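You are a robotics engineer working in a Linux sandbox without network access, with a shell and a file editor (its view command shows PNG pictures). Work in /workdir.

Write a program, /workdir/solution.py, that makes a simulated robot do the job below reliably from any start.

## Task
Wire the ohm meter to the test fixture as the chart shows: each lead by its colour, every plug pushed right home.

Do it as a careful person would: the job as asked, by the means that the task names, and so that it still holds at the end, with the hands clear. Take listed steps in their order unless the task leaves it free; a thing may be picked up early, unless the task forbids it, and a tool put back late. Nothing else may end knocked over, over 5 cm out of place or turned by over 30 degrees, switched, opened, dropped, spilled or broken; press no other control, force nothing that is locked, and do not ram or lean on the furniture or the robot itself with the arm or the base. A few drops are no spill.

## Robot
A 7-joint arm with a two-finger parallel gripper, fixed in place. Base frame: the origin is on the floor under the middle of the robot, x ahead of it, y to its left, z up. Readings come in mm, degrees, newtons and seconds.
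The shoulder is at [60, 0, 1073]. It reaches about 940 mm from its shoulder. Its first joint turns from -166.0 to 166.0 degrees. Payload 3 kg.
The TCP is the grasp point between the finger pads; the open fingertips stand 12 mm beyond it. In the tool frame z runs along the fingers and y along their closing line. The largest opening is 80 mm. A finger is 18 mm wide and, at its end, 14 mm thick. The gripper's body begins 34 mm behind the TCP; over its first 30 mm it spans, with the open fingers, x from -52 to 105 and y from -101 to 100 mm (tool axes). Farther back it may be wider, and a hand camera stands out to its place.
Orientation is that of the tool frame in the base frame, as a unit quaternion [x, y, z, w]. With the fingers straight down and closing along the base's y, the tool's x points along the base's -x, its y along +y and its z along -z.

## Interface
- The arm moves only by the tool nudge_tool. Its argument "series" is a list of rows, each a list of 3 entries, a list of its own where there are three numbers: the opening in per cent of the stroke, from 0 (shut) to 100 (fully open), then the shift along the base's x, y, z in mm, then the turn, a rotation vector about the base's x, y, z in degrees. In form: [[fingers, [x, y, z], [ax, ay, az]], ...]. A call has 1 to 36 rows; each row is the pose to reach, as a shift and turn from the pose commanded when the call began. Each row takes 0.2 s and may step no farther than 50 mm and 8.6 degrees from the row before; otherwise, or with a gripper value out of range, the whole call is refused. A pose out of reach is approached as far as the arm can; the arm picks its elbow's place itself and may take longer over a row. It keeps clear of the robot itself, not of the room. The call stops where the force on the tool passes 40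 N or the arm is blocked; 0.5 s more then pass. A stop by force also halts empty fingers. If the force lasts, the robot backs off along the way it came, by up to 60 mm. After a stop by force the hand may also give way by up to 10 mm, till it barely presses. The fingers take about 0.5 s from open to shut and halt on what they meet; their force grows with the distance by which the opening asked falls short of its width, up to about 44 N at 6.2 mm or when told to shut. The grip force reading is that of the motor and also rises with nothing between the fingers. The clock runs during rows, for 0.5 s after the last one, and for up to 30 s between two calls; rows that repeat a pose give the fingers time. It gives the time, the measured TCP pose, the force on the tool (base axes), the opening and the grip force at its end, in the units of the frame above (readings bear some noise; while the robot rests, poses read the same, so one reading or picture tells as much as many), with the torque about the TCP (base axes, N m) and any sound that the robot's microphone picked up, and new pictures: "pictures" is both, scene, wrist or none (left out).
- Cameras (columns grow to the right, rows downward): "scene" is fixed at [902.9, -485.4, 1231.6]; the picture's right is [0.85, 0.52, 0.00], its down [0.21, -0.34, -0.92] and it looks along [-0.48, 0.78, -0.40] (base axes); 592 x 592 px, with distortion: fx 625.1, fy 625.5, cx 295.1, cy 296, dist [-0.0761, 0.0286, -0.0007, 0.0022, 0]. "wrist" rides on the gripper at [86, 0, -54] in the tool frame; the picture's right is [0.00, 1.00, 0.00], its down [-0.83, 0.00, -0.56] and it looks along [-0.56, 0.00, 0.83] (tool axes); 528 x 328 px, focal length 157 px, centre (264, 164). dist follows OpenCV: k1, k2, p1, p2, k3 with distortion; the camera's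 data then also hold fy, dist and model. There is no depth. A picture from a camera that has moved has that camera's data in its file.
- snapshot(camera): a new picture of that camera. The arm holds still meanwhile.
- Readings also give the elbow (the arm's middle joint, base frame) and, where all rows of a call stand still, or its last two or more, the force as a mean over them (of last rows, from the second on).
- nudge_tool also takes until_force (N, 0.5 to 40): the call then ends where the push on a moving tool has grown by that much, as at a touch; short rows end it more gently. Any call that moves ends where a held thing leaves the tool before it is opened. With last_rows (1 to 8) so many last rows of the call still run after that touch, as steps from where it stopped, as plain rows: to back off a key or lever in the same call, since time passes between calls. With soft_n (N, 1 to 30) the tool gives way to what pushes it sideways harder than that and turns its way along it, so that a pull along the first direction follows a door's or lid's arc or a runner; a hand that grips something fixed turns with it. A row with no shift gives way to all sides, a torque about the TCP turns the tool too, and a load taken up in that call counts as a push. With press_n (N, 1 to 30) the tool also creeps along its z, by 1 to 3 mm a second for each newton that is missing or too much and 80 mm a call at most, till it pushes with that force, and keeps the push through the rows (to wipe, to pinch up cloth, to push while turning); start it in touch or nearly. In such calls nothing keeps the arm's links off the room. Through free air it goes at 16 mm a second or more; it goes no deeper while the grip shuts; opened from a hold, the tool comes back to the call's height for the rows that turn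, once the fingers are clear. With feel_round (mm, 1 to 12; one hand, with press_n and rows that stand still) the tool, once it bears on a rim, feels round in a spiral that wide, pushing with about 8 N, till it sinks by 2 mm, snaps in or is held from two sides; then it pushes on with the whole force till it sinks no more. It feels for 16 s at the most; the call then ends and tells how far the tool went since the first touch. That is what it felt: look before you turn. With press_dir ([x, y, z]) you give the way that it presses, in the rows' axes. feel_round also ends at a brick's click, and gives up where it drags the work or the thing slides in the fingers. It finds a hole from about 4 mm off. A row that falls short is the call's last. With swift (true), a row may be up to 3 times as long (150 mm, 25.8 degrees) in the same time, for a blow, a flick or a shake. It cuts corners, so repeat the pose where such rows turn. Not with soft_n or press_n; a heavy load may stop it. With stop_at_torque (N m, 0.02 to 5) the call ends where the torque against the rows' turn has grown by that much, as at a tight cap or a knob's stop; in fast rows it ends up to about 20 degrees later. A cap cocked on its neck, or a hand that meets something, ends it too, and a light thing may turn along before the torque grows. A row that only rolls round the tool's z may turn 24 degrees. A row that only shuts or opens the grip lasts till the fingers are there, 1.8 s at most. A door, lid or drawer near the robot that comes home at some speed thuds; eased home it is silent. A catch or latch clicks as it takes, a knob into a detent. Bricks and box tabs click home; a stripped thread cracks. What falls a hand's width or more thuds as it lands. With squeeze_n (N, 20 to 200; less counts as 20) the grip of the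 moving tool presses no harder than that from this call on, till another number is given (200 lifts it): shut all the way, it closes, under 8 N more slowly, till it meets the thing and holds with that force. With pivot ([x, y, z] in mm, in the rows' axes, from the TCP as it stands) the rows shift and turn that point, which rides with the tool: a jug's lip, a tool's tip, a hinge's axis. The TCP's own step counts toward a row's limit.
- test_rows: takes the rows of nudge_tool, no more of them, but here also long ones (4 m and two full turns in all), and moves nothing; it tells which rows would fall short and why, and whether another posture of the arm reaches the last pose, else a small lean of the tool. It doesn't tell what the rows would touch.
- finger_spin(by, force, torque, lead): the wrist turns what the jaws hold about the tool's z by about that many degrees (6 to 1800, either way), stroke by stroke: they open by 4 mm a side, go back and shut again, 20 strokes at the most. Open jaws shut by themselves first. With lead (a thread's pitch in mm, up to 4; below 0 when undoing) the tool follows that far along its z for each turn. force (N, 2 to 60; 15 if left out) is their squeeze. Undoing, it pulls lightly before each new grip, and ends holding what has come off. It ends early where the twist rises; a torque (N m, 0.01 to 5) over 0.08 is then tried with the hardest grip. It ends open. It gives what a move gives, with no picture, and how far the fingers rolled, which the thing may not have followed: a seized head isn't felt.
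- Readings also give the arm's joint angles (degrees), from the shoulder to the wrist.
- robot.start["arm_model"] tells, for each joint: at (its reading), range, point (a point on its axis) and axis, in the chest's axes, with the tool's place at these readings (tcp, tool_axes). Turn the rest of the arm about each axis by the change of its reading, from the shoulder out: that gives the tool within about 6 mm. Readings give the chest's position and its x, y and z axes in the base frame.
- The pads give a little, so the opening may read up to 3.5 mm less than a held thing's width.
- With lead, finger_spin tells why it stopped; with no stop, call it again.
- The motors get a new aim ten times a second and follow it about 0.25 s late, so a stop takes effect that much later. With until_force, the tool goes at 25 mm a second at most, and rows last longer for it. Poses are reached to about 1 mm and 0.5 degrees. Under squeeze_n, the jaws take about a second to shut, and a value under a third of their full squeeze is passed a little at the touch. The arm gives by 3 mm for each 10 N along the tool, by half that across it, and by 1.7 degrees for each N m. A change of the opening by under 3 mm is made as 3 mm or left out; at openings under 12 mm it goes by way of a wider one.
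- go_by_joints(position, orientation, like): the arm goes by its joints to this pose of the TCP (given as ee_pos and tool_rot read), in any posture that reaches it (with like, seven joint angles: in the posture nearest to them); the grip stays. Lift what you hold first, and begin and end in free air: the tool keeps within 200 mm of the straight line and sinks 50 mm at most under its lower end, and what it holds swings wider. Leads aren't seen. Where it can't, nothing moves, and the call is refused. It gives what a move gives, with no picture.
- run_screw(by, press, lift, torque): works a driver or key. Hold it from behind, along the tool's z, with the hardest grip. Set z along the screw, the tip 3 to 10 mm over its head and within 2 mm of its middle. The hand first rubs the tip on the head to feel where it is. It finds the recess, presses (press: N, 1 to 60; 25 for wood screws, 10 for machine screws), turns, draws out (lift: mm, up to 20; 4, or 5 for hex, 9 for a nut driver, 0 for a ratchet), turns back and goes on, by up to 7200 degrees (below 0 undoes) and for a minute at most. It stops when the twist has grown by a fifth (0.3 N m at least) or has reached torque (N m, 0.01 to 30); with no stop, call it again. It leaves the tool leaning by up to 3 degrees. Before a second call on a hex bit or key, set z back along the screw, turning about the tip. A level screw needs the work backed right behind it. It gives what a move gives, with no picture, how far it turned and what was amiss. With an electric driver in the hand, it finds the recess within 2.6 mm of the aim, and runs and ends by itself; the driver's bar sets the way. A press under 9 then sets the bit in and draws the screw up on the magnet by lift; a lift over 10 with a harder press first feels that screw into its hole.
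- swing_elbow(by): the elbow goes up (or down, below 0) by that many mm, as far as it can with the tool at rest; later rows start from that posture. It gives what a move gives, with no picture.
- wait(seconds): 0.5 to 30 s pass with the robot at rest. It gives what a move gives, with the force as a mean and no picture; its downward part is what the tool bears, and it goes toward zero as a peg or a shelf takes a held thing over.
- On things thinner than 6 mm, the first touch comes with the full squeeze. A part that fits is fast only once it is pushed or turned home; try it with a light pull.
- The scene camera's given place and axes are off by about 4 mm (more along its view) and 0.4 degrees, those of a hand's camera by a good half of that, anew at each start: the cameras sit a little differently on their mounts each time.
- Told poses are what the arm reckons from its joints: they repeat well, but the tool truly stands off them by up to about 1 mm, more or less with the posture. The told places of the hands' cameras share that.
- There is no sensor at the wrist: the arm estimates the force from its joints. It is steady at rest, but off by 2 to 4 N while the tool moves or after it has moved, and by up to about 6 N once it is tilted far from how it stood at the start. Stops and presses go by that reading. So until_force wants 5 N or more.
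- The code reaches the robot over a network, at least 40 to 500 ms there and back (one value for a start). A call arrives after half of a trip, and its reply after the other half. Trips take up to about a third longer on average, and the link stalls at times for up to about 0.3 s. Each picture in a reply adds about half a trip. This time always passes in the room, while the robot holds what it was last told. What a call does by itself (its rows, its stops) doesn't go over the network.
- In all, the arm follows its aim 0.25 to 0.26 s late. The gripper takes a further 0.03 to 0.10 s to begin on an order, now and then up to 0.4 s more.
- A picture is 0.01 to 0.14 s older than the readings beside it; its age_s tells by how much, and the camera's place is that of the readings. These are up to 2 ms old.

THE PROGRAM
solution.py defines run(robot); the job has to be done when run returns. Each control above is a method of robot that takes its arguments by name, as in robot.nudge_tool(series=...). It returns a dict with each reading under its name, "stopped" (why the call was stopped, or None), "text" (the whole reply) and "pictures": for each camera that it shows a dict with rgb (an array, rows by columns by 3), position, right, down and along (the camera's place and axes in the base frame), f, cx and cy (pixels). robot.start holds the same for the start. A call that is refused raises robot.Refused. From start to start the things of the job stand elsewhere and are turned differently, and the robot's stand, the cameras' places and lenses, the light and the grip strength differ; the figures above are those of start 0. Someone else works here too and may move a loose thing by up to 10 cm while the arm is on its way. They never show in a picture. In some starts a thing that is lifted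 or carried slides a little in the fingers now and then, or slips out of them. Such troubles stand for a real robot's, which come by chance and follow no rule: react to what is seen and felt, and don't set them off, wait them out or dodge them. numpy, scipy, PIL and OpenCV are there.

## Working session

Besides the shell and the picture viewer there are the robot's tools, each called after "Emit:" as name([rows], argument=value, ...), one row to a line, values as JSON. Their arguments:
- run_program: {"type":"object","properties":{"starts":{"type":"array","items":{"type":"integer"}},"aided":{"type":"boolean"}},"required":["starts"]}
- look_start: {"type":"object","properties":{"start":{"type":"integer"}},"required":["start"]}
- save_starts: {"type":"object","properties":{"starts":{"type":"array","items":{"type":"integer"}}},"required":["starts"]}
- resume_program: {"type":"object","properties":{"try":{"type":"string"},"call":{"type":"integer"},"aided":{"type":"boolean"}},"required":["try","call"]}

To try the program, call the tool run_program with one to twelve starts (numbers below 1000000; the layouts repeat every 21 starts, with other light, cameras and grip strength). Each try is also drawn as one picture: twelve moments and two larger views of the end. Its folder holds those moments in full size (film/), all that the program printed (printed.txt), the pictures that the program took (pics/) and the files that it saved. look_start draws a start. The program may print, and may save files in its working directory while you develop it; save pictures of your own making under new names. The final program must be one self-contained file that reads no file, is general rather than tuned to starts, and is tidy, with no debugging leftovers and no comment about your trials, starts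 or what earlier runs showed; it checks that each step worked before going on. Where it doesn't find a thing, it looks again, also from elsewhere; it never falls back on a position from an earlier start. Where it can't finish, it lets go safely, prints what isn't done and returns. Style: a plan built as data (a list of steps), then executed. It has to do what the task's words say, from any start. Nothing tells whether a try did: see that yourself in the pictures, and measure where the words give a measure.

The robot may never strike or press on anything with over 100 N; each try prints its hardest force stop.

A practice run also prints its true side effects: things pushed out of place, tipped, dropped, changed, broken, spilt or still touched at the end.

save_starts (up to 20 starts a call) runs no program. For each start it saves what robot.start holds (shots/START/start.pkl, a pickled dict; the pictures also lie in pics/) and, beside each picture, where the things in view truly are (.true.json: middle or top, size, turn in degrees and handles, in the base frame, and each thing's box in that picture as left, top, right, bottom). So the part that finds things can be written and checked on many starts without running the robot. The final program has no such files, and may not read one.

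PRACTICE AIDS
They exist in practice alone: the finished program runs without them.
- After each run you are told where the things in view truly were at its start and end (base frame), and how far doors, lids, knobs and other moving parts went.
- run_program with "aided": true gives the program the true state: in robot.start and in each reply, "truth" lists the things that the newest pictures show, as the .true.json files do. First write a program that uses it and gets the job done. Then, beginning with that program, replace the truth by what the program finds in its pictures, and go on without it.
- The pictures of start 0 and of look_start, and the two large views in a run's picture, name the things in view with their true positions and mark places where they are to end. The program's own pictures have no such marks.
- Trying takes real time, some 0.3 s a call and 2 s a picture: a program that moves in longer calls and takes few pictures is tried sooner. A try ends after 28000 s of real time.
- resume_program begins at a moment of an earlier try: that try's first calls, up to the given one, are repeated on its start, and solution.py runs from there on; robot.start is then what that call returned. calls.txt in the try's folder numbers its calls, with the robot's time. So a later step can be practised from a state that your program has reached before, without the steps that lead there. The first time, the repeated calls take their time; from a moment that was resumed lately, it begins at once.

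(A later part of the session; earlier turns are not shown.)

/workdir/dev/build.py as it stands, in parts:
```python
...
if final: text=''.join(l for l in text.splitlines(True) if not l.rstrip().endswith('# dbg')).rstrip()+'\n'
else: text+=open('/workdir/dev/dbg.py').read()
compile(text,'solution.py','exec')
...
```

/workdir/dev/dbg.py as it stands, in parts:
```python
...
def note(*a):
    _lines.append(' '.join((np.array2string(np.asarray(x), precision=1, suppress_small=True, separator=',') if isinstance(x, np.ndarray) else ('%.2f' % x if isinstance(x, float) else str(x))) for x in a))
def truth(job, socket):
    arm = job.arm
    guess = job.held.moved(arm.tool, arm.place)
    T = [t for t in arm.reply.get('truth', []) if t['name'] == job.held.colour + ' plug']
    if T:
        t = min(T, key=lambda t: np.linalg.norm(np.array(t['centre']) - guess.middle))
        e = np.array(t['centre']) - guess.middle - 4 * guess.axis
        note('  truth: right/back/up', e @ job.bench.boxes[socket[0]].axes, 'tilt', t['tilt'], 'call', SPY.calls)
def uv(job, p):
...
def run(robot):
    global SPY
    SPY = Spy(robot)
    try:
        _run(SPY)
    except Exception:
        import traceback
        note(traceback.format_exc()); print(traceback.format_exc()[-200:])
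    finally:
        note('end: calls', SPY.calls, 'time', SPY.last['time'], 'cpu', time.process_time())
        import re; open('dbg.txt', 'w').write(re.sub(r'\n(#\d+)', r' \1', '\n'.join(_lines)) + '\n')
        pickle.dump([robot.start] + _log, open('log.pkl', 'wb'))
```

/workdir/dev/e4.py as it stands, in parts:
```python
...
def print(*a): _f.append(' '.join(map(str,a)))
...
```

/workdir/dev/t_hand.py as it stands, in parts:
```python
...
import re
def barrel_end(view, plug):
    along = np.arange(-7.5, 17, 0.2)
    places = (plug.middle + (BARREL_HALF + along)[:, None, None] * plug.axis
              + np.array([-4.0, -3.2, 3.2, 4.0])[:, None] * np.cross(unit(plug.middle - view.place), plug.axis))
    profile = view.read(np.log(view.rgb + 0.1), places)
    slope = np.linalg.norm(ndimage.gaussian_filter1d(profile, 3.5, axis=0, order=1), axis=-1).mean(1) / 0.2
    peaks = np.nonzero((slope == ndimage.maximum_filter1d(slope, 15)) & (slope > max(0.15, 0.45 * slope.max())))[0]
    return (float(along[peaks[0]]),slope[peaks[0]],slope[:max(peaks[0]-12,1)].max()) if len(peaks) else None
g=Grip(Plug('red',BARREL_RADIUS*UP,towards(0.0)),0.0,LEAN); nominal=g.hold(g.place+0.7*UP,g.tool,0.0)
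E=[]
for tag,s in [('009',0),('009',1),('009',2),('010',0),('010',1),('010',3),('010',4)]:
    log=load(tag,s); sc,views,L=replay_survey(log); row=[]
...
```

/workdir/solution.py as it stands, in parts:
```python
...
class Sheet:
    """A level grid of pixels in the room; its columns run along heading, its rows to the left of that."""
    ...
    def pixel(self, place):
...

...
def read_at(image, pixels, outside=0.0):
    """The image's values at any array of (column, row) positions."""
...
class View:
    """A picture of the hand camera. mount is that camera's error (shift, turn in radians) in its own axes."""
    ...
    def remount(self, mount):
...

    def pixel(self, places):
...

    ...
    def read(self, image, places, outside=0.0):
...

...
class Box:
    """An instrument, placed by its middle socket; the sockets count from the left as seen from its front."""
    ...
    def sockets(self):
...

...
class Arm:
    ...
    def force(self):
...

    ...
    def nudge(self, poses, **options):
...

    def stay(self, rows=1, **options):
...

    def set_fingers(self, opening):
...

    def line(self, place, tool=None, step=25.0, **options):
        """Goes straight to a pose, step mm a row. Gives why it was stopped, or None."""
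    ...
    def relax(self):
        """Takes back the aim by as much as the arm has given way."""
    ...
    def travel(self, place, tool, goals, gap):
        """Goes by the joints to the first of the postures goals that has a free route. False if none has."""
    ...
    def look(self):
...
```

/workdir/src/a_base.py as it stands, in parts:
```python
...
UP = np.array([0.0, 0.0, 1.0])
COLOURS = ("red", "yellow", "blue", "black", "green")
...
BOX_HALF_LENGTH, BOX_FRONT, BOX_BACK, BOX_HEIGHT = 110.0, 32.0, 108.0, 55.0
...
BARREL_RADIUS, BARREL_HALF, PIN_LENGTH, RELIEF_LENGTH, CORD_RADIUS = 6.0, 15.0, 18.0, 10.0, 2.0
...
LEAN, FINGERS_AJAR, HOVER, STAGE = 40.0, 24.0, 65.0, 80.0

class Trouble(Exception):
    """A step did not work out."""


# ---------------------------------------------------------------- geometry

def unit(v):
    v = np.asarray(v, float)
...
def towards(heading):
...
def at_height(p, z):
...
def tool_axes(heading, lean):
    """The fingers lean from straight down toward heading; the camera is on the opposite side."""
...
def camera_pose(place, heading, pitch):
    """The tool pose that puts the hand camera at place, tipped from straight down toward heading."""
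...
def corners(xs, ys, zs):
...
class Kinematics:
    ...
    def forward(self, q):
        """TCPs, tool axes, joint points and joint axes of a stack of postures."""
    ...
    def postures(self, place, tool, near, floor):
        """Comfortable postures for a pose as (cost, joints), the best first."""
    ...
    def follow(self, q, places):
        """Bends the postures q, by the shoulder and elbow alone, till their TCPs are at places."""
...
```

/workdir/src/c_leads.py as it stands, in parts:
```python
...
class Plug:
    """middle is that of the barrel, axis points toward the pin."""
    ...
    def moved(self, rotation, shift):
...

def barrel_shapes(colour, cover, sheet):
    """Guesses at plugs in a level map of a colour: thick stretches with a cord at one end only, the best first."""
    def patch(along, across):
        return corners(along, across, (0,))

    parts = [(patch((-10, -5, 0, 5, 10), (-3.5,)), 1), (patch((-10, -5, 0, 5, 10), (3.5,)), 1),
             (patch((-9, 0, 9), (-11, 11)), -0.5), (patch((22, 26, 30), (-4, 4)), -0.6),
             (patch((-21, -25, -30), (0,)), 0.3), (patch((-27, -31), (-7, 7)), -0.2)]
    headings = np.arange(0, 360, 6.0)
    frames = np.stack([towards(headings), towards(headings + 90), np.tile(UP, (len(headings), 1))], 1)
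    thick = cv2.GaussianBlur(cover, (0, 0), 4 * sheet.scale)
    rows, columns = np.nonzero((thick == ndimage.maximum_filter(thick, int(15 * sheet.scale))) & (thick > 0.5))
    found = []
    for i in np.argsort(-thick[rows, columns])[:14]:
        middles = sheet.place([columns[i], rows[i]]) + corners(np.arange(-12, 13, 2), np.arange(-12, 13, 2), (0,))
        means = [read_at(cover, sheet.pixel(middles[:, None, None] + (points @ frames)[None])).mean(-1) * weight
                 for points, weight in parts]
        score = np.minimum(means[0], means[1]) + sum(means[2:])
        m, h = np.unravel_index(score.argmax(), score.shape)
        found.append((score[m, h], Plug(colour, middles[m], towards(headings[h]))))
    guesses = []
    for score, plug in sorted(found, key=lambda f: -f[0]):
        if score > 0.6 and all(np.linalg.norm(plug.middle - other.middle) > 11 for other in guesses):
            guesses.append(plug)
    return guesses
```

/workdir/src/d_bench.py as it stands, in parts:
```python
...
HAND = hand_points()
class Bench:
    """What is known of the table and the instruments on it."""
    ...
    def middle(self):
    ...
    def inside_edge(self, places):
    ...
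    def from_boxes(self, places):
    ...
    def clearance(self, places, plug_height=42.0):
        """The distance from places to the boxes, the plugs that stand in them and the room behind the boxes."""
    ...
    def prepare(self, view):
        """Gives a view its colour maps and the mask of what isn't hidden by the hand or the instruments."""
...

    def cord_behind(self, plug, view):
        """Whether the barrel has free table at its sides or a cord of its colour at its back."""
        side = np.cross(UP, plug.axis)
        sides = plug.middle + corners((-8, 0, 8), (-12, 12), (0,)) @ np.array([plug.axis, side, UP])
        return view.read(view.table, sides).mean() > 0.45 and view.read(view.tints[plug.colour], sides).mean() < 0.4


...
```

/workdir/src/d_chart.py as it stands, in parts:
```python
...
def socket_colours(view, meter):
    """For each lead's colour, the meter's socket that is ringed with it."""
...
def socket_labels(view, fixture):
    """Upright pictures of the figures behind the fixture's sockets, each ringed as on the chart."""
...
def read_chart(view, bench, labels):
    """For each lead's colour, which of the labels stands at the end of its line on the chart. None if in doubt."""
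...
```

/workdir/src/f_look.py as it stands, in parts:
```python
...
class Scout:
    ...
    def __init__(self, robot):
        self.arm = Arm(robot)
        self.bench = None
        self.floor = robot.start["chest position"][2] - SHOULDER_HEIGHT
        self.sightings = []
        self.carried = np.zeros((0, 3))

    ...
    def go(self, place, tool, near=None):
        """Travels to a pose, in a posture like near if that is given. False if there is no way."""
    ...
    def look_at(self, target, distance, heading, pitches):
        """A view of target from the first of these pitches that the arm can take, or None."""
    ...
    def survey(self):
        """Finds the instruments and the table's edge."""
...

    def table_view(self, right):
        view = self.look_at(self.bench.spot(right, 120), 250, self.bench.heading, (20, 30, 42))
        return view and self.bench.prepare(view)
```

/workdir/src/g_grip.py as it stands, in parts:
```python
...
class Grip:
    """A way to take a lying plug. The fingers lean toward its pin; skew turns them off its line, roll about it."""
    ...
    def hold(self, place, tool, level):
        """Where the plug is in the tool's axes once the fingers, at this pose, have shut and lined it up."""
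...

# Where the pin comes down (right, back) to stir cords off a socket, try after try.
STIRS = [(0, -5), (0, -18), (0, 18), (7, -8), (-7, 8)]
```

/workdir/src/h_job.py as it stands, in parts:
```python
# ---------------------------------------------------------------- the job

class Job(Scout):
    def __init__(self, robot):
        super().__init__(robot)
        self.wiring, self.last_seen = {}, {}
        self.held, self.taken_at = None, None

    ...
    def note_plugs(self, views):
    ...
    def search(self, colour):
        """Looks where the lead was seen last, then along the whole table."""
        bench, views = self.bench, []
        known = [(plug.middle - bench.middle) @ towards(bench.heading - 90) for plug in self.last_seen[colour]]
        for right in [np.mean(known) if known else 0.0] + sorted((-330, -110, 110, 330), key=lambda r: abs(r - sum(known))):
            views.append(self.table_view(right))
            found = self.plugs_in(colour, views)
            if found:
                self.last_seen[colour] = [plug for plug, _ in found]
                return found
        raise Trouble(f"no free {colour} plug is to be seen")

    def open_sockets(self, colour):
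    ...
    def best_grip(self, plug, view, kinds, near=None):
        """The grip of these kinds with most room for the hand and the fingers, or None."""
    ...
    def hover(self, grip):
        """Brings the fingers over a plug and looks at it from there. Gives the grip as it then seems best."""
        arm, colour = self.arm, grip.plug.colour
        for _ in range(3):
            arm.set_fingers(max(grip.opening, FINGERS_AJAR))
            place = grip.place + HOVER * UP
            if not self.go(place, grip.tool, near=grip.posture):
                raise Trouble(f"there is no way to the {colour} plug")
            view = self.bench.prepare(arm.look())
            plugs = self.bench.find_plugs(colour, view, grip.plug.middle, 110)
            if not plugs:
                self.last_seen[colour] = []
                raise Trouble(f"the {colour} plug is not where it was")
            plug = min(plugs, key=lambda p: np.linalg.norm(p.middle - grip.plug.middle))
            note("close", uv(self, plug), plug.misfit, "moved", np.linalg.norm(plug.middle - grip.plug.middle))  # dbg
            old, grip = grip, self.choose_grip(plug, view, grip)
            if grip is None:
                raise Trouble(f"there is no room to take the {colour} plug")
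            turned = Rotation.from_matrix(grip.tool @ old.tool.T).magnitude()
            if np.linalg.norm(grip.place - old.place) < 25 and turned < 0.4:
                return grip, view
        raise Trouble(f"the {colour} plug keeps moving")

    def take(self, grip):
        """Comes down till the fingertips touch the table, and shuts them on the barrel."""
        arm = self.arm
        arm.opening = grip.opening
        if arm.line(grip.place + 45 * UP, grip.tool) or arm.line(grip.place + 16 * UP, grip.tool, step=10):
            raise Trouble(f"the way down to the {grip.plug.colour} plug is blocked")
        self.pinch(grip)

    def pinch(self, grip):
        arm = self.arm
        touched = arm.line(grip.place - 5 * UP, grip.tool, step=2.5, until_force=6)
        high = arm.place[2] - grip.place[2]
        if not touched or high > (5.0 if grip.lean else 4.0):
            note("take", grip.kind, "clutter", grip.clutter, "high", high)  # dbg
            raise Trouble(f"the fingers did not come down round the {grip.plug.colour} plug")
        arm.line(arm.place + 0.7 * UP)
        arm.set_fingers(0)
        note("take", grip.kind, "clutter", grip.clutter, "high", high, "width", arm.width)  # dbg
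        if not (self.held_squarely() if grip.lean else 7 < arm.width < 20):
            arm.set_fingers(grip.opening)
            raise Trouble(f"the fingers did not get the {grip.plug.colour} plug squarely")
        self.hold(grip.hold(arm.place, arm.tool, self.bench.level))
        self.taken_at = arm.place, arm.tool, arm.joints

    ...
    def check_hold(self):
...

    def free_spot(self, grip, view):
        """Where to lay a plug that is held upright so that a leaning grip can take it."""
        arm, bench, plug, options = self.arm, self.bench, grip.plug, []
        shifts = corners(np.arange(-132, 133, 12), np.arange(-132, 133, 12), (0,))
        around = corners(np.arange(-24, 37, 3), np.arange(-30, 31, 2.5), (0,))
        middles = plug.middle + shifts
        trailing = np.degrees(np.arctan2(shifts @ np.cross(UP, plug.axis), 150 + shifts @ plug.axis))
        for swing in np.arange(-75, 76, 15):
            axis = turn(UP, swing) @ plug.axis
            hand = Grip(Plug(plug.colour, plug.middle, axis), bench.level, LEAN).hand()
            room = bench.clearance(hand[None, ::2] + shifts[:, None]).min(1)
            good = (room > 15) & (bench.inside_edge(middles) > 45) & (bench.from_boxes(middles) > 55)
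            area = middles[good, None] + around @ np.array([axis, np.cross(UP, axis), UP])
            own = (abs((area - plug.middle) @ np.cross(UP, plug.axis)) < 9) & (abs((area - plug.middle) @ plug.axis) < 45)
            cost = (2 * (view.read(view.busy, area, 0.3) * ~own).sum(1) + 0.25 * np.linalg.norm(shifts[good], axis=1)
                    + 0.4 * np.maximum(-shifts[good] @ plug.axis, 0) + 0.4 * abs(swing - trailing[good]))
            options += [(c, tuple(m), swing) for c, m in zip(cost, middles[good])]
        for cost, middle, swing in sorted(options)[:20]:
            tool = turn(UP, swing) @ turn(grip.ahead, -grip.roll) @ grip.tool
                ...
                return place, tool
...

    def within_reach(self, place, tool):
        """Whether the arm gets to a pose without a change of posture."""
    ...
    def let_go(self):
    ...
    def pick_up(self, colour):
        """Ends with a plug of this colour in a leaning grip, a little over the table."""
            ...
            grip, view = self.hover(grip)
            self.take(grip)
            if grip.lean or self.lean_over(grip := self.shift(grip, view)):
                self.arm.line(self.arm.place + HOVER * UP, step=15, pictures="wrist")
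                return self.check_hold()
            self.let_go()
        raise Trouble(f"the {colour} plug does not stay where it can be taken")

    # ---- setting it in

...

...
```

View /workdir/view/a.png

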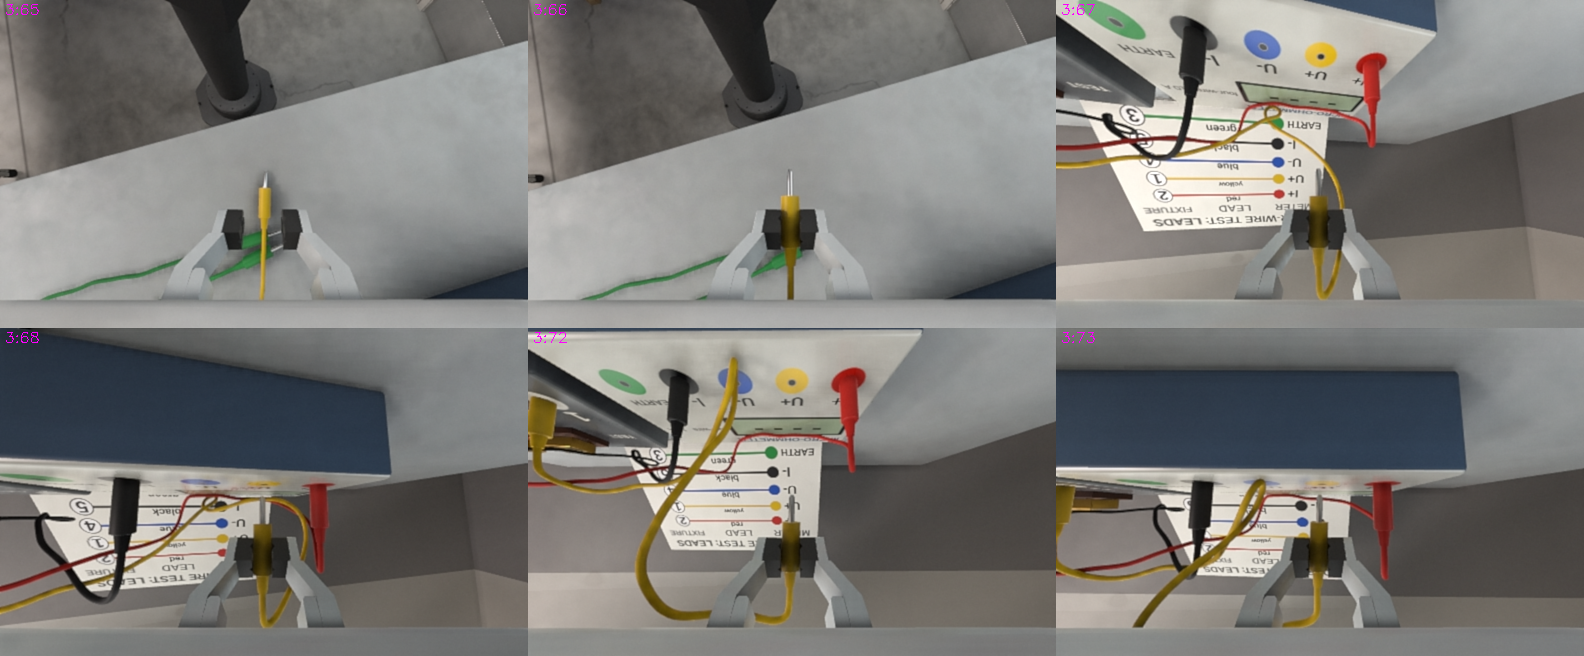

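```bash
cd /workdir; cp -r src src_010; python3 - <<'EOF'
def sub(p, old, new):
    s=open(p).read(); assert s.count(old)==1,(p,old,s.count(old)); open(p,'w').write(s.replace(old,new))

sub('src/a_base.py','''class Trouble(Exception):
    """A step did not work out."""
''','''class Trouble(Exception):
    """A step did not work out."""


class Buried(Trouble):
    """A lead does not lie so that one of its plugs can be taken."""
''')

sub('src/c_leads.py','''def barrel_shapes(''','''def barrel_end(view, plug):
    """How far ahead of where plug has it the front end of a held barrel shows, or None."""
    along = np.arange(-7.5, 17, 0.2)
    beside_pin = np.outer([-4.0, -3.2, 3.2, 4.0], np.cross(unit(plug.middle - view.place), plug.axis))
    profile = view.read(np.log(view.rgb + 0.1), plug.middle + (BARREL_HALF + along)[:, None, None] * plug.axis + beside_pin)
    slope = np.linalg.norm(ndimage.gaussian_filter1d(profile, 3.5, axis=0, order=1), axis=-1).mean(1) / 0.2
    edges = along[(slope == ndimage.maximum_filter1d(slope, 15)) & (slope > max(0.15, 0.45 * slope.max()))]
    return float(edges[0]) if len(edges) else None


def barrel_shapes(''')

sub('src/d_bench.py','''    def cord_behind(''','''    def find_cords(self, colour, view):
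        """Straight stretches of a cord on the table, each told like a plug, and the lumps of its colour."""
        sheet = Sheet(at_height(view.place, self.level + CORD_RADIUS), 0, 300, 300)
        places, headings = sheet.places(), np.arange(0, 180, 7.5)
        cover = (self.cover(view, colour, places) * (self.inside_edge(places) > 0)).astype(np.float32)
        thin, thick = cv2.GaussianBlur(cover, (0, 0), 1.5), cv2.GaussianBlur(cover, (0, 0), 4)
        spots = places[(thin == ndimage.maximum_filter(thin, 11)) & (thin > 0.35) & (thick < 0.45)
                       & (self.inside_edge(places) > 12) & (self.from_boxes(places) > 25)]
        lumps = places[(thick == ndimage.maximum_filter(thick, 15)) & (thick > 0.6) & (self.from_boxes(places) > 4)]
        if len(spots) == 0:
            return [], lumps
        rays = towards(headings)[:, None] * np.arange(-14, 15, 2)[:, None]
        along = read_at(cover, sheet.pixel(spots[:, None, None] + rays)).mean(-1)
        return [Plug(colour, spot, towards(headings[a.argmax()])) for spot, a in zip(spots, along) if a.max() > 0.4], lumps

    def cord_behind(''')

sub('src/f_look.py','''        self.sightings = []
''','''        self.sightings, self.wiring = [], {}
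''')
sub('src/f_look.py','''    def table_view(self, right):''','''    def read_wiring(self):
        """Finds, for each lead's colour, its socket on the meter and its socket on the fixture."""
        bench = self.bench
        tops = {name: next(s[0] for s in self.sightings if s[1] == name) for name in bench.boxes}
        for view in tops.values():
            view.remount(self.arm.mount)
        on_meter = socket_colours(bench.prepare(tops["meter"]), bench.boxes["meter"])
        labels = socket_labels(tops["fixture"], bench.boxes["fixture"])
        for right, distance in ((0, 260), (110, 240), (-110, 240), (50, 215), (0, 320)):
            view = self.look_at(bench.spot(right, -190, BOX_HEIGHT + 110), distance, bench.heading, (70, 64, 76))
            on_fixture = view and read_chart(bench.prepare(view), bench, labels)
            if on_fixture:
                self.wiring = {c: [("meter", on_meter[c]), ("fixture", on_fixture[c])] for c in COLOURS}
                return
        raise Trouble("the chart could not be read")

    def table_view(self, right):''')
sub('src/d_chart.py','[1]))','[1].tolist()))')

sub('src/g_grip.py',s_old:=open('src/g_grip.py').read()[open('src/g_grip.py').read().index('\n\n# Where the pin comes down'):],'''
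CORD_GRIPS = [(0, flip + skew, roll) for flip in (0, 180) for skew in (0, 18, -18) for roll in (0, 7, -7)]


def usual_hold(colour):
    """Where a plug is, in the tool's axes, in a leaning grip."""
    grip = Grip(Plug(colour, BARREL_RADIUS * UP, towards(0.0)), 0.0, LEAN)
    return grip.hold(grip.place + 0.7 * UP, grip.tool, 0.0)


''')
s=open('src/h_job.py').read()
head=s[:s.index('    # ---- setting it in')]
head=head.replace('''# ---------------------------------------------------------------- the job

class Job(Scout):
''','''# ---------------------------------------------------------------- taking plugs off the table

class Picker(Scout):
''').replace('self.wiring, self.last_seen = {}, {}','self.last_seen = {}')
head=head.replace('raise Trouble(f"no free {colour} plug','raise Buried(f"no free {colour} plug').replace('raise Trouble(f"there is no room to take','raise Buried(f"there is no room to take')
head=head.replace('high > (5.0 if grip.lean else 4.0)','high > (2.8 if grip.lean else 4.8)')
head=head.replace('''    def free_spot(''','''    def look_at_hold(self):
        """Sees from the newest picture how far the plug has slid in a leaning grip."""
        self.check_hold()
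        view, usual = View(self.arm.reply, self.arm.mount), usual_hold(self.held.colour)
        slide = barrel_end(view, usual.moved(view.tool, view.tcp))
        note("slide", slide, in_hand(self))  # dbg
        if slide is None or not -6.5 < slide < 5:
            raise Trouble(f"the {usual.colour} plug sits badly in the fingers")
        self.hold(usual.moved(np.eye(3), slide * usual.axis))

    def free_spot(''')
head=head.replace('return self.check_hold()\n            self.let_go()','return self.look_at_hold()\n            self.let_go()')
head+='''    def put_back(self):
        """Lays the plug in the hand down where it was taken."""
        arm, (place, tool, joints) = self.arm, self.taken_at
        arm.line(arm.place + HOVER * UP, step=15)
        if not (self.go(place + HOVER * UP, tool, near=joints) or self.go(place + HOVER * UP, tool)):
            raise Trouble(f"there is no way to put the {self.held.colour} plug back")
        arm.line(place + 24 * UP, tool, step=15)
        arm.line(place + 0.5 * UP, tool, step=3, until_force=10)

    # ---- freeing a lead

    def cord_grip(self, stretches, view, dislike):
        """The best grip on the few stretches of cord that are disliked least, or None."""
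        grips = [self.best_grip(stretch, view, CORD_GRIPS) for stretch in sorted(stretches, key=dislike)[:10]]
        return min(filter(None, grips), key=lambda grip: grip.cost + 0.4 * dislike(grip.plug), default=None)

    def open_table(self, view, near):
        """Places on the table with room round them, the best first."""
        bench = self.bench
        spots = at_height(near, bench.level) + corners(np.arange(-200, 201, 16), np.arange(-200, 201, 16), (0,))
        spots = spots[(bench.from_boxes(spots) > 100) & (bench.inside_edge(spots) > 60)]
        around = corners(np.arange(-42, 43, 3), np.arange(-42, 43, 3), (3,))
        cost = view.read(view.busy, spots[:, None] + around, 0.2).sum(1) + 0.15 * np.linalg.norm(spots - near, axis=1)
        return spots[np.argsort(cost)]

    def lay_out(self, colour, behind):
        """Takes a lead by its cord, about so far behind a plug, and lays that end out on open table."""
        arm, bench = self.arm, self.bench
        views = filter(None, (self.table_view(right) for right in (-300, 0, 300)))
        view, (stretches, lumps) = max(((v, bench.find_cords(colour, v)) for v in views), key=lambda f: len(f[1][0]))
        plugged = [bench.socket(s) for s in self.wiring[colour] if s in bench.seated]

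        def dislike(stretch):
            if len(lumps):
                return abs(np.linalg.norm(lumps - stretch.middle, axis=1).min() - behind)
            return -np.linalg.norm(stretch.middle - (plugged or [bench.middle])[0])

        grip = self.cord_grip(stretches, view, dislike)
        if grip and self.go(grip.place + HOVER * UP, grip.tool, near=grip.posture):
            close, first = bench.prepare(arm.look()), grip.plug.middle
            grip = self.cord_grip([s for s in bench.find_cords(colour, close)[0] if np.linalg.norm(s.middle - first) < 40],
                                  close, lambda stretch: np.linalg.norm(stretch.middle - first))
        if not (grip and self.go(grip.place + HOVER * UP, grip.tool, near=grip.posture)):
            raise Trouble(f"the {colour} cord can't be taken anywhere")
        self.lower(grip)
        self.touch_down(grip)
        arm.set_fingers(0)
        start = arm.place
        hanging = 45 + np.linalg.norm(lumps - start, axis=1).min() if len(lumps) else 2 * behind + 60
        note("cord", uv(self, grip.plug), grip.kind, grip.clutter, "lumps", len(lumps), "hanging", hanging, "width", arm.width)  # dbg
        for spot in self.open_table(view, start)[:12]:
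            end = at_height(spot + 0.7 * hanging * unit(at_height((plugged or [start])[0] - spot, 0)), start[2] + 60)
            path = [start + (hanging + 20) * UP, spot + (hanging + 30) * UP, end]
            if bench.from_boxes(end) > 45 and all(self.within_reach(p, arm.tool) for p in path):
                any(arm.line(p, step=12, until_force=10) for p in path)
                break
        self.last_seen[colour] = []
        self.let_go()


'''
head=head.replace('''    def take(self, grip):
        """Comes down till the fingertips touch the table, and shuts them on the barrel."""
''','''    def lower(self, grip):
''').replace('''plug is blocked")
        self.pinch(grip)

    def pinch(self, grip):
        arm = self.arm
''','''plug is blocked")

    def touch_down(self, grip):
        """Comes down till the fingertips touch the table."""
        arm = self.arm
''').replace('''        arm.line(arm.place + 0.7 * UP)
        arm.set_fingers(0)
        note("take", grip.kind, "clutter", grip.clutter, "high", high, "width", arm.width)  # dbg
''','''        arm.line(arm.place + 0.7 * UP)

    def pinch(self, grip):
        arm = self.arm
        self.touch_down(grip)
        arm.set_fingers(0)
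        note("take", grip.kind, "clutter", grip.clutter, "high", arm.place[2] - grip.place[2], "width", arm.width)  # dbg
''').replace('''            self.take(grip)
''','''            self.lower(grip)
            self.pinch(grip)
''')
open('src/h_pick.py','w').write(head)
import os; os.remove('src/h_job.py')
open('src/i_job.py','w').write('''# ---------------------------------------------------------------- plugging in

# The pin's way (right, back) round a socket, just over the top, that pushes cords off it.
SWEEP = [(0, -4), (0, 12), (0, 25), (8, 18), (10, 0), (8, -18), (0, -28), (-8, -18), (-10, 0), (-8, 18), (0, 25), (0, 0)]
HOME = 1.4  # a plug that stands higher than this over its seat is not home


class Job(Picker):
    def __init__(self, robot):
        super().__init__(robot)
        self.proud = set()

    def pose_over(self, socket, swing, height, held=None):
        """The tool pose that holds the plug upright with its tip at height over a socket."""
        held = held or self.held
        lean = np.degrees(np.arctan2(held.axis[0], held.axis[2]))
        tool = tool_axes(self.bench.boxes[socket[0]].heading + 90 + swing, lean)
        return self.bench.socket(socket) + height * UP - tool @ held.tip, tool

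    def winding(self, goal, place, anchor):
        """How far the hand would swing across the cord, which runs to anchor, on its way to a posture."""
        s = np.linspace(0, 1, 30)[:, None]
        places = self.arm.place + s * (place - self.arm.place)
        tools = self.arm.kinematics.forward(self.arm.joints + s * (goal - self.arm.joints))[1]
        side, cord = np.cross(tools[:, :, 1], UP), anchor - places
        angle = np.arctan2(side[:, 1], side[:, 0]) - np.arctan2(cord[:, 1], cord[:, 0])
        angle = np.degrees(np.unwrap(np.concatenate([[0], angle])))
        return max(0.0, abs(angle).max() - 160)

    def approaches(self, socket, held, anchor=None):
        """(swing, posture) for the ways in which the hand can stand at a socket, the best first."""
        options = []
        for swing in (0, 12, -12):
            seat, tool = self.pose_over(socket, swing, -PIN_LENGTH, held)
            room = self.bench.clearance(seat + HAND @ tool.T).min()
            for cost, joints in self.postures(seat, tool)[:3] if room > 3 else ():
                wound = 0 if anchor is None else self.winding(joints, seat, anchor)
                options.append((cost + 0.6 * abs(swing) + 0.3 * wound, swing, joints))
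        return [option[1:] for option in sorted(options, key=lambda option: option[0])]

    def lay_cord(self, first, second, joints, top):
        """Lifts the cord that runs to the socket first over the row, and lowers it behind the sockets."""
        kinematics, back = self.arm.kinematics, towards(self.bench.heading)
        start, end = self.bench.socket(first), self.bench.socket(second)
        for share, behind, height in ((0.25, -50, top), (0.15, 70, top - 10), (0.55, 70, 0.65 * top), (1.0, 60, 160)):
            goal = kinematics.follow(joints[None], (start + share * (end - start) + behind * back + height * UP)[None])
            places, tools = kinematics.forward(goal)[:2]
            ok = self.arm.travel(places[0], tools[0], goal, self.gaps)
            self.arm.stay(pictures="both"); note("lay", ok, in_hand(self))  # dbg
            self.check_hold()

    def carry_to(self, socket, anchor, first, top):
        for swing, joints in self.approaches(socket, self.held, anchor):
            note("carry", socket, swing, "wound", self.winding(joints, self.bench.socket(socket), anchor))  # dbg
            if first:
                self.lay_cord(first, socket, joints, top)
            if self.go(*self.pose_over(socket, swing, STAGE), near=joints):
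                return swing
        raise Trouble(f"there is no way to the {socket[0]}'s socket")

    def sweep(self, socket, swing):
        arm, axes = self.arm, self.bench.boxes[socket[0]].axes
        place, tool = self.pose_over(socket, swing, 0)
        path = [place + axes @ [*p, 1.5] for p in SWEEP]
        stopped = (arm.line(path[0], tool, step=4, until_force=7)
                   or arm.nudge([(p, tool) for p in path[1:]], until_force=7))
        note("sweep", bool(stopped), (arm.place - place) @ axes)  # dbg
        arm.line(at_height(arm.place, place[2] + 8), step=4)
        arm.line(place + 8 * UP, tool, step=8)

    def enter(self, socket, swing):
        """Brings the pin into the socket's mouth. False where something lies on the socket."""
        arm, (place, tool) = self.arm, self.pose_over(socket, swing, 0)
        if arm.line(place + 7 * UP, tool, step=6, until_force=8):
            return False
        arm.line(place - 10 * UP, tool, step=1.5, until_force=7)
        first = place[2] - arm.place[2]  # dbg
        if place[2] - arm.place[2] < -2.5:
            note("enter high", first)  # dbg
            return False
        if place[2] - arm.place[2] < 6:
            arm.stay(3, press_n=12, press_dir=[0, 0, -1], feel_round=5)
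        note("enter", first, (arm.place - place) @ self.bench.boxes[socket[0]].axes, (arm.reply["stopped"] or "")[17:30])  # dbg
        self.check_hold()
        if place[2] - arm.place[2] < 6 or np.linalg.norm((arm.place - place)[:2]) > 5:
            raise Trouble(f"the {self.held.colour} plug's pin did not find the socket")
        return True

    def push(self, socket, swing):
        """Pushes the plug home. Gives whether it snapped in."""
        arm, seat = self.arm, self.pose_over(socket, swing, -PIN_LENGTH)[0]
        snapped = "snap" in (arm.reply.get("heard") or "")
        stopped = arm.line(at_height(arm.place, seat[2] - 11), step=1.2, until_force=24)
        snapped |= "snap" in (arm.reply.get("heard") or "")
        note("push", arm.place[2] - seat[2], arm.force[2], bool(stopped), "SNAP" if snapped else "no snap")  # dbg
        arm.relax()
        return snapped

    def step_back(self, socket):
        """Opens the fingers, draws them back and gives how far the plug stands over its seat."""
        arm = self.arm
        arm.set_fingers(21)
        self.bench.seated[socket] = self.held.colour
        self.hold(None)
        arm.line(arm.place - 32 * arm.tool[:, 2], step=10, pictures="wrist")
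        return true_height(self, socket)

    def take_standing(self, socket, swing, height):
        """From just in front of it, takes hold of a plug that stands in a socket."""
        arm, held = self.arm, usual_hold(self.bench.seated[socket])
        place, tool = self.pose_over(socket, swing, height - PIN_LENGTH, held)
        arm.opening = 21
        if arm.line(place - 32 * tool[:, 2], tool, step=12) or arm.line(place, tool, step=5, until_force=12):
            raise Trouble(f"the way to the {held.colour} plug in the {socket[0]} is blocked")
        arm.set_fingers(0)
        self.hold(held)
        self.check_hold()

    def pull_out(self, socket, swing):
        arm, (place, tool) = self.arm, self.pose_over(socket, swing, 0)
        arm.line(at_height(arm.place, place[2] + 5), step=3)
        self.check_hold()
        self.bench.seated.pop(socket, None)
        arm.line(at_height(arm.place, place[2] + 45), step=12, pictures="wrist")

    def leave(self):
        self.arm.line(self.arm.place - 28 * self.arm.tool[:, 2], step=12)
        self.arm.line(self.arm.place + 70 * UP, step=15)

    def set_in(self, socket, swing):
        """Plugs the held plug in from above its socket; where a cord gets under it, sweeps and tries again."""
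        self.arm.line(*self.pose_over(socket, swing, 40), step=15, pictures="wrist")
        for attempt in range(3):
            self.look_at_hold()
            if attempt:
                self.sweep(socket, swing)
            if self.enter(socket, swing) and self.push(socket, swing):
                height = self.step_back(socket)
                if height < HOME:
                    return self.leave()
                self.take_standing(socket, swing, height)
            self.pull_out(socket, swing)
        raise Trouble(f"the {self.held.colour} plug did not go home in the {socket[0]}")

    def connect(self, colour, top):
        """Puts one more plug of a lead into one of its sockets."""
        self.pick_up(colour)
        free = self.open_sockets(colour)
        if len(free) == 2:
            other = self.last_seen[colour][0]
            anchor, first = other.middle - 120 * other.axis, None
            socket = min(free, key=lambda s: np.linalg.norm(self.bench.socket(s) - other.middle))
        else:
            socket, first = free[0], next(s for s in self.wiring[colour] if s not in free)
            anchor = self.bench.socket(first)
        self.set_in(socket, self.carry_to(socket, anchor, first, top))

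    def recover(self):
        """Backs off and ends with an empty hand; a plug in it goes back to where it was taken."""
        arm = self.arm
        if self.held is not None and arm.width > 7:
            arm.line(arm.place + 25 * UP, step=4)
            try:
                self.put_back()
            except Trouble as trouble:
                print(trouble)
        self.let_go()

    # ---- the steps of the plan

    def wire(self, colour):
        """Plugs in both ends of a lead."""
        failures, buried = 0, False
        while self.open_sockets(colour) and failures < 6:
            try:
                note("==", colour, SPY.calls); save_state(self)  # dbg
                if buried:
                    self.lay_out(colour, (70, 110, 50)[failures % 3])
                self.connect(colour, (400, 330, 280)[failures % 3])
                failures, buried = 0, False
            except Trouble as trouble:
                note("TROUBLE", trouble)  # dbg
                failures += 1
                buried = isinstance(trouble, Buried) or failures == 3
                self.recover()

    def inspect(self, name):
        """Looks along the top of an instrument at the plugs that stand in it."""
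        box = self.bench.boxes[name]
        place, tool = camera_pose(box.middle + box.axes @ [0, -165, 20], box.heading + 90, 84)
        note("== inspect", name)  # dbg
        if self.go(place + 80 * UP, tool):
            self.arm.line(place, tool, step=15, pictures="wrist")
            for socket in self.bench.seated:
                if socket[0] == name:
                    true_height(self, socket)
            self.arm.line(place + 80 * UP, tool, step=15)

    def plan(self):
        """The leads that lie nearest to the instruments come first, before other cords can fall on them."""
        def distance(colour):
            return min([self.bench.from_boxes(plug.middle) + 0.3 * max(0, np.linalg.norm(plug.middle - self.bench.middle) - 300)
                        for plug in self.last_seen[colour]], default=300)

        leads = [(self.wire, colour) for colour in sorted(COLOURS, key=distance)]
        return leads + [(self.inspect, name) for name in self.bench.boxes]


def run(robot):
    job = Job(robot)
    job.note_plugs(job.survey())
    job.read_wiring()
    for action, subject in job.plan():
        action(subject)
    print(len(job.bench.seated), "seated")
    job.look_at(job.bench.spot(0, 20, 50), 280, job.bench.heading, (35, 45))
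''')
d=open('dev/dbg.py').read()
d=d[:d.index('def truth(')]+'''def in_hand(job):
    arm = job.arm
    guess = usual_hold(job.held.colour).moved(arm.tool, arm.place)
    T = [t for t in arm.reply.get('truth', []) if t['name'] == job.held.colour + ' plug']
    if not T: return ''
    t = min(T, key=lambda t: np.linalg.norm(np.array(t['centre']) - guess.middle))
    e = np.array(t['centre']) + UP - guess.middle - 4 * guess.axis
    own = np.degrees(np.arccos(min(1, abs(guess.axis[2]))))
    return 'T(ax%.0f tilt%.0f)' % (e @ guess.axis, min(t['tilt'], 180 - t['tilt']) - own)
def true_height(job, socket):
    p = job.bench.socket(socket)
    T = [t for t in job.arm.reply.get('truth', []) if 'plug' in t['name'] and np.linalg.norm((np.array(t['centre']) - p)[:2]) < 9]
    h = T[0]['centre'][2] - 806.2 if T else 0.0
    note('H%s%d=%s' % (socket[0][0], socket[1], '%.0f' % h if T else '?'))
    return h
def save_state(job):
    b = job.bench
    _states[SPY.calls] = dict(boxes={n: (x.middle.copy(), x.heading) for n, x in b.boxes.items()}, seated=dict(b.seated), grey=b.grey, edge=b.edge, inward=b.inward,
        mount=job.arm.mount, opening=job.arm.opening, wiring=job.wiring, seen={c: [(p.middle, p.axis) for p in v] for c, v in job.last_seen.items()})
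def restore(job, st):
    b = job.bench = Bench({n: Box(*x) for n, x in st['boxes'].items()})
    b.seated, b.grey, b.edge, b.inward = dict(st['seated']), st['grey'], st['edge'], st['inward']
    job.arm.mount, job.arm.opening, job.wiring = st['mount'], st['opening'], st['wiring']
    job.last_seen = {c: [Plug(c, *p) for p in v] for c, v in st['seen'].items()}
_states = {}
'''+d[d.index('def uv('):]
d=d.replace("        pickle.dump([robot.start]","        pickle.dump(_states, open('states.pkl', 'wb'))\n        pickle.dump([robot.start]")
open('dev/dbg.py','w').write(d)
EOF
python3 dev/build.py; python3 -m pyflakes solution.py 2>/dev/null | head; grep -n "STIRS\|self.take(" solution.py; tail -12 src/g_grip.py
```

```text
1545 lines
UPRIGHT_GRIPS = [(0, flip + skew, roll) for flip in (0, 180) for skew in (0, 12, -12, 24, -24, 36, -36)
                 for roll in (0, 7, -7, 12, -12, 16, -16)]

CORD_GRIPS = [(0, flip + skew, roll) for flip in (0, 180) for skew in (0, 18, -18) for roll in (0, 7, -7)]


def usual_hold(colour):
    """Where a plug is, in the tool's axes, in a leaning grip."""
    grip = Grip(Plug(colour, BARREL_RADIUS * UP, towards(0.0)), 0.0, LEAN)
    return grip.hold(grip.place + 0.7 * UP, grip.tool, 0.0)
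```

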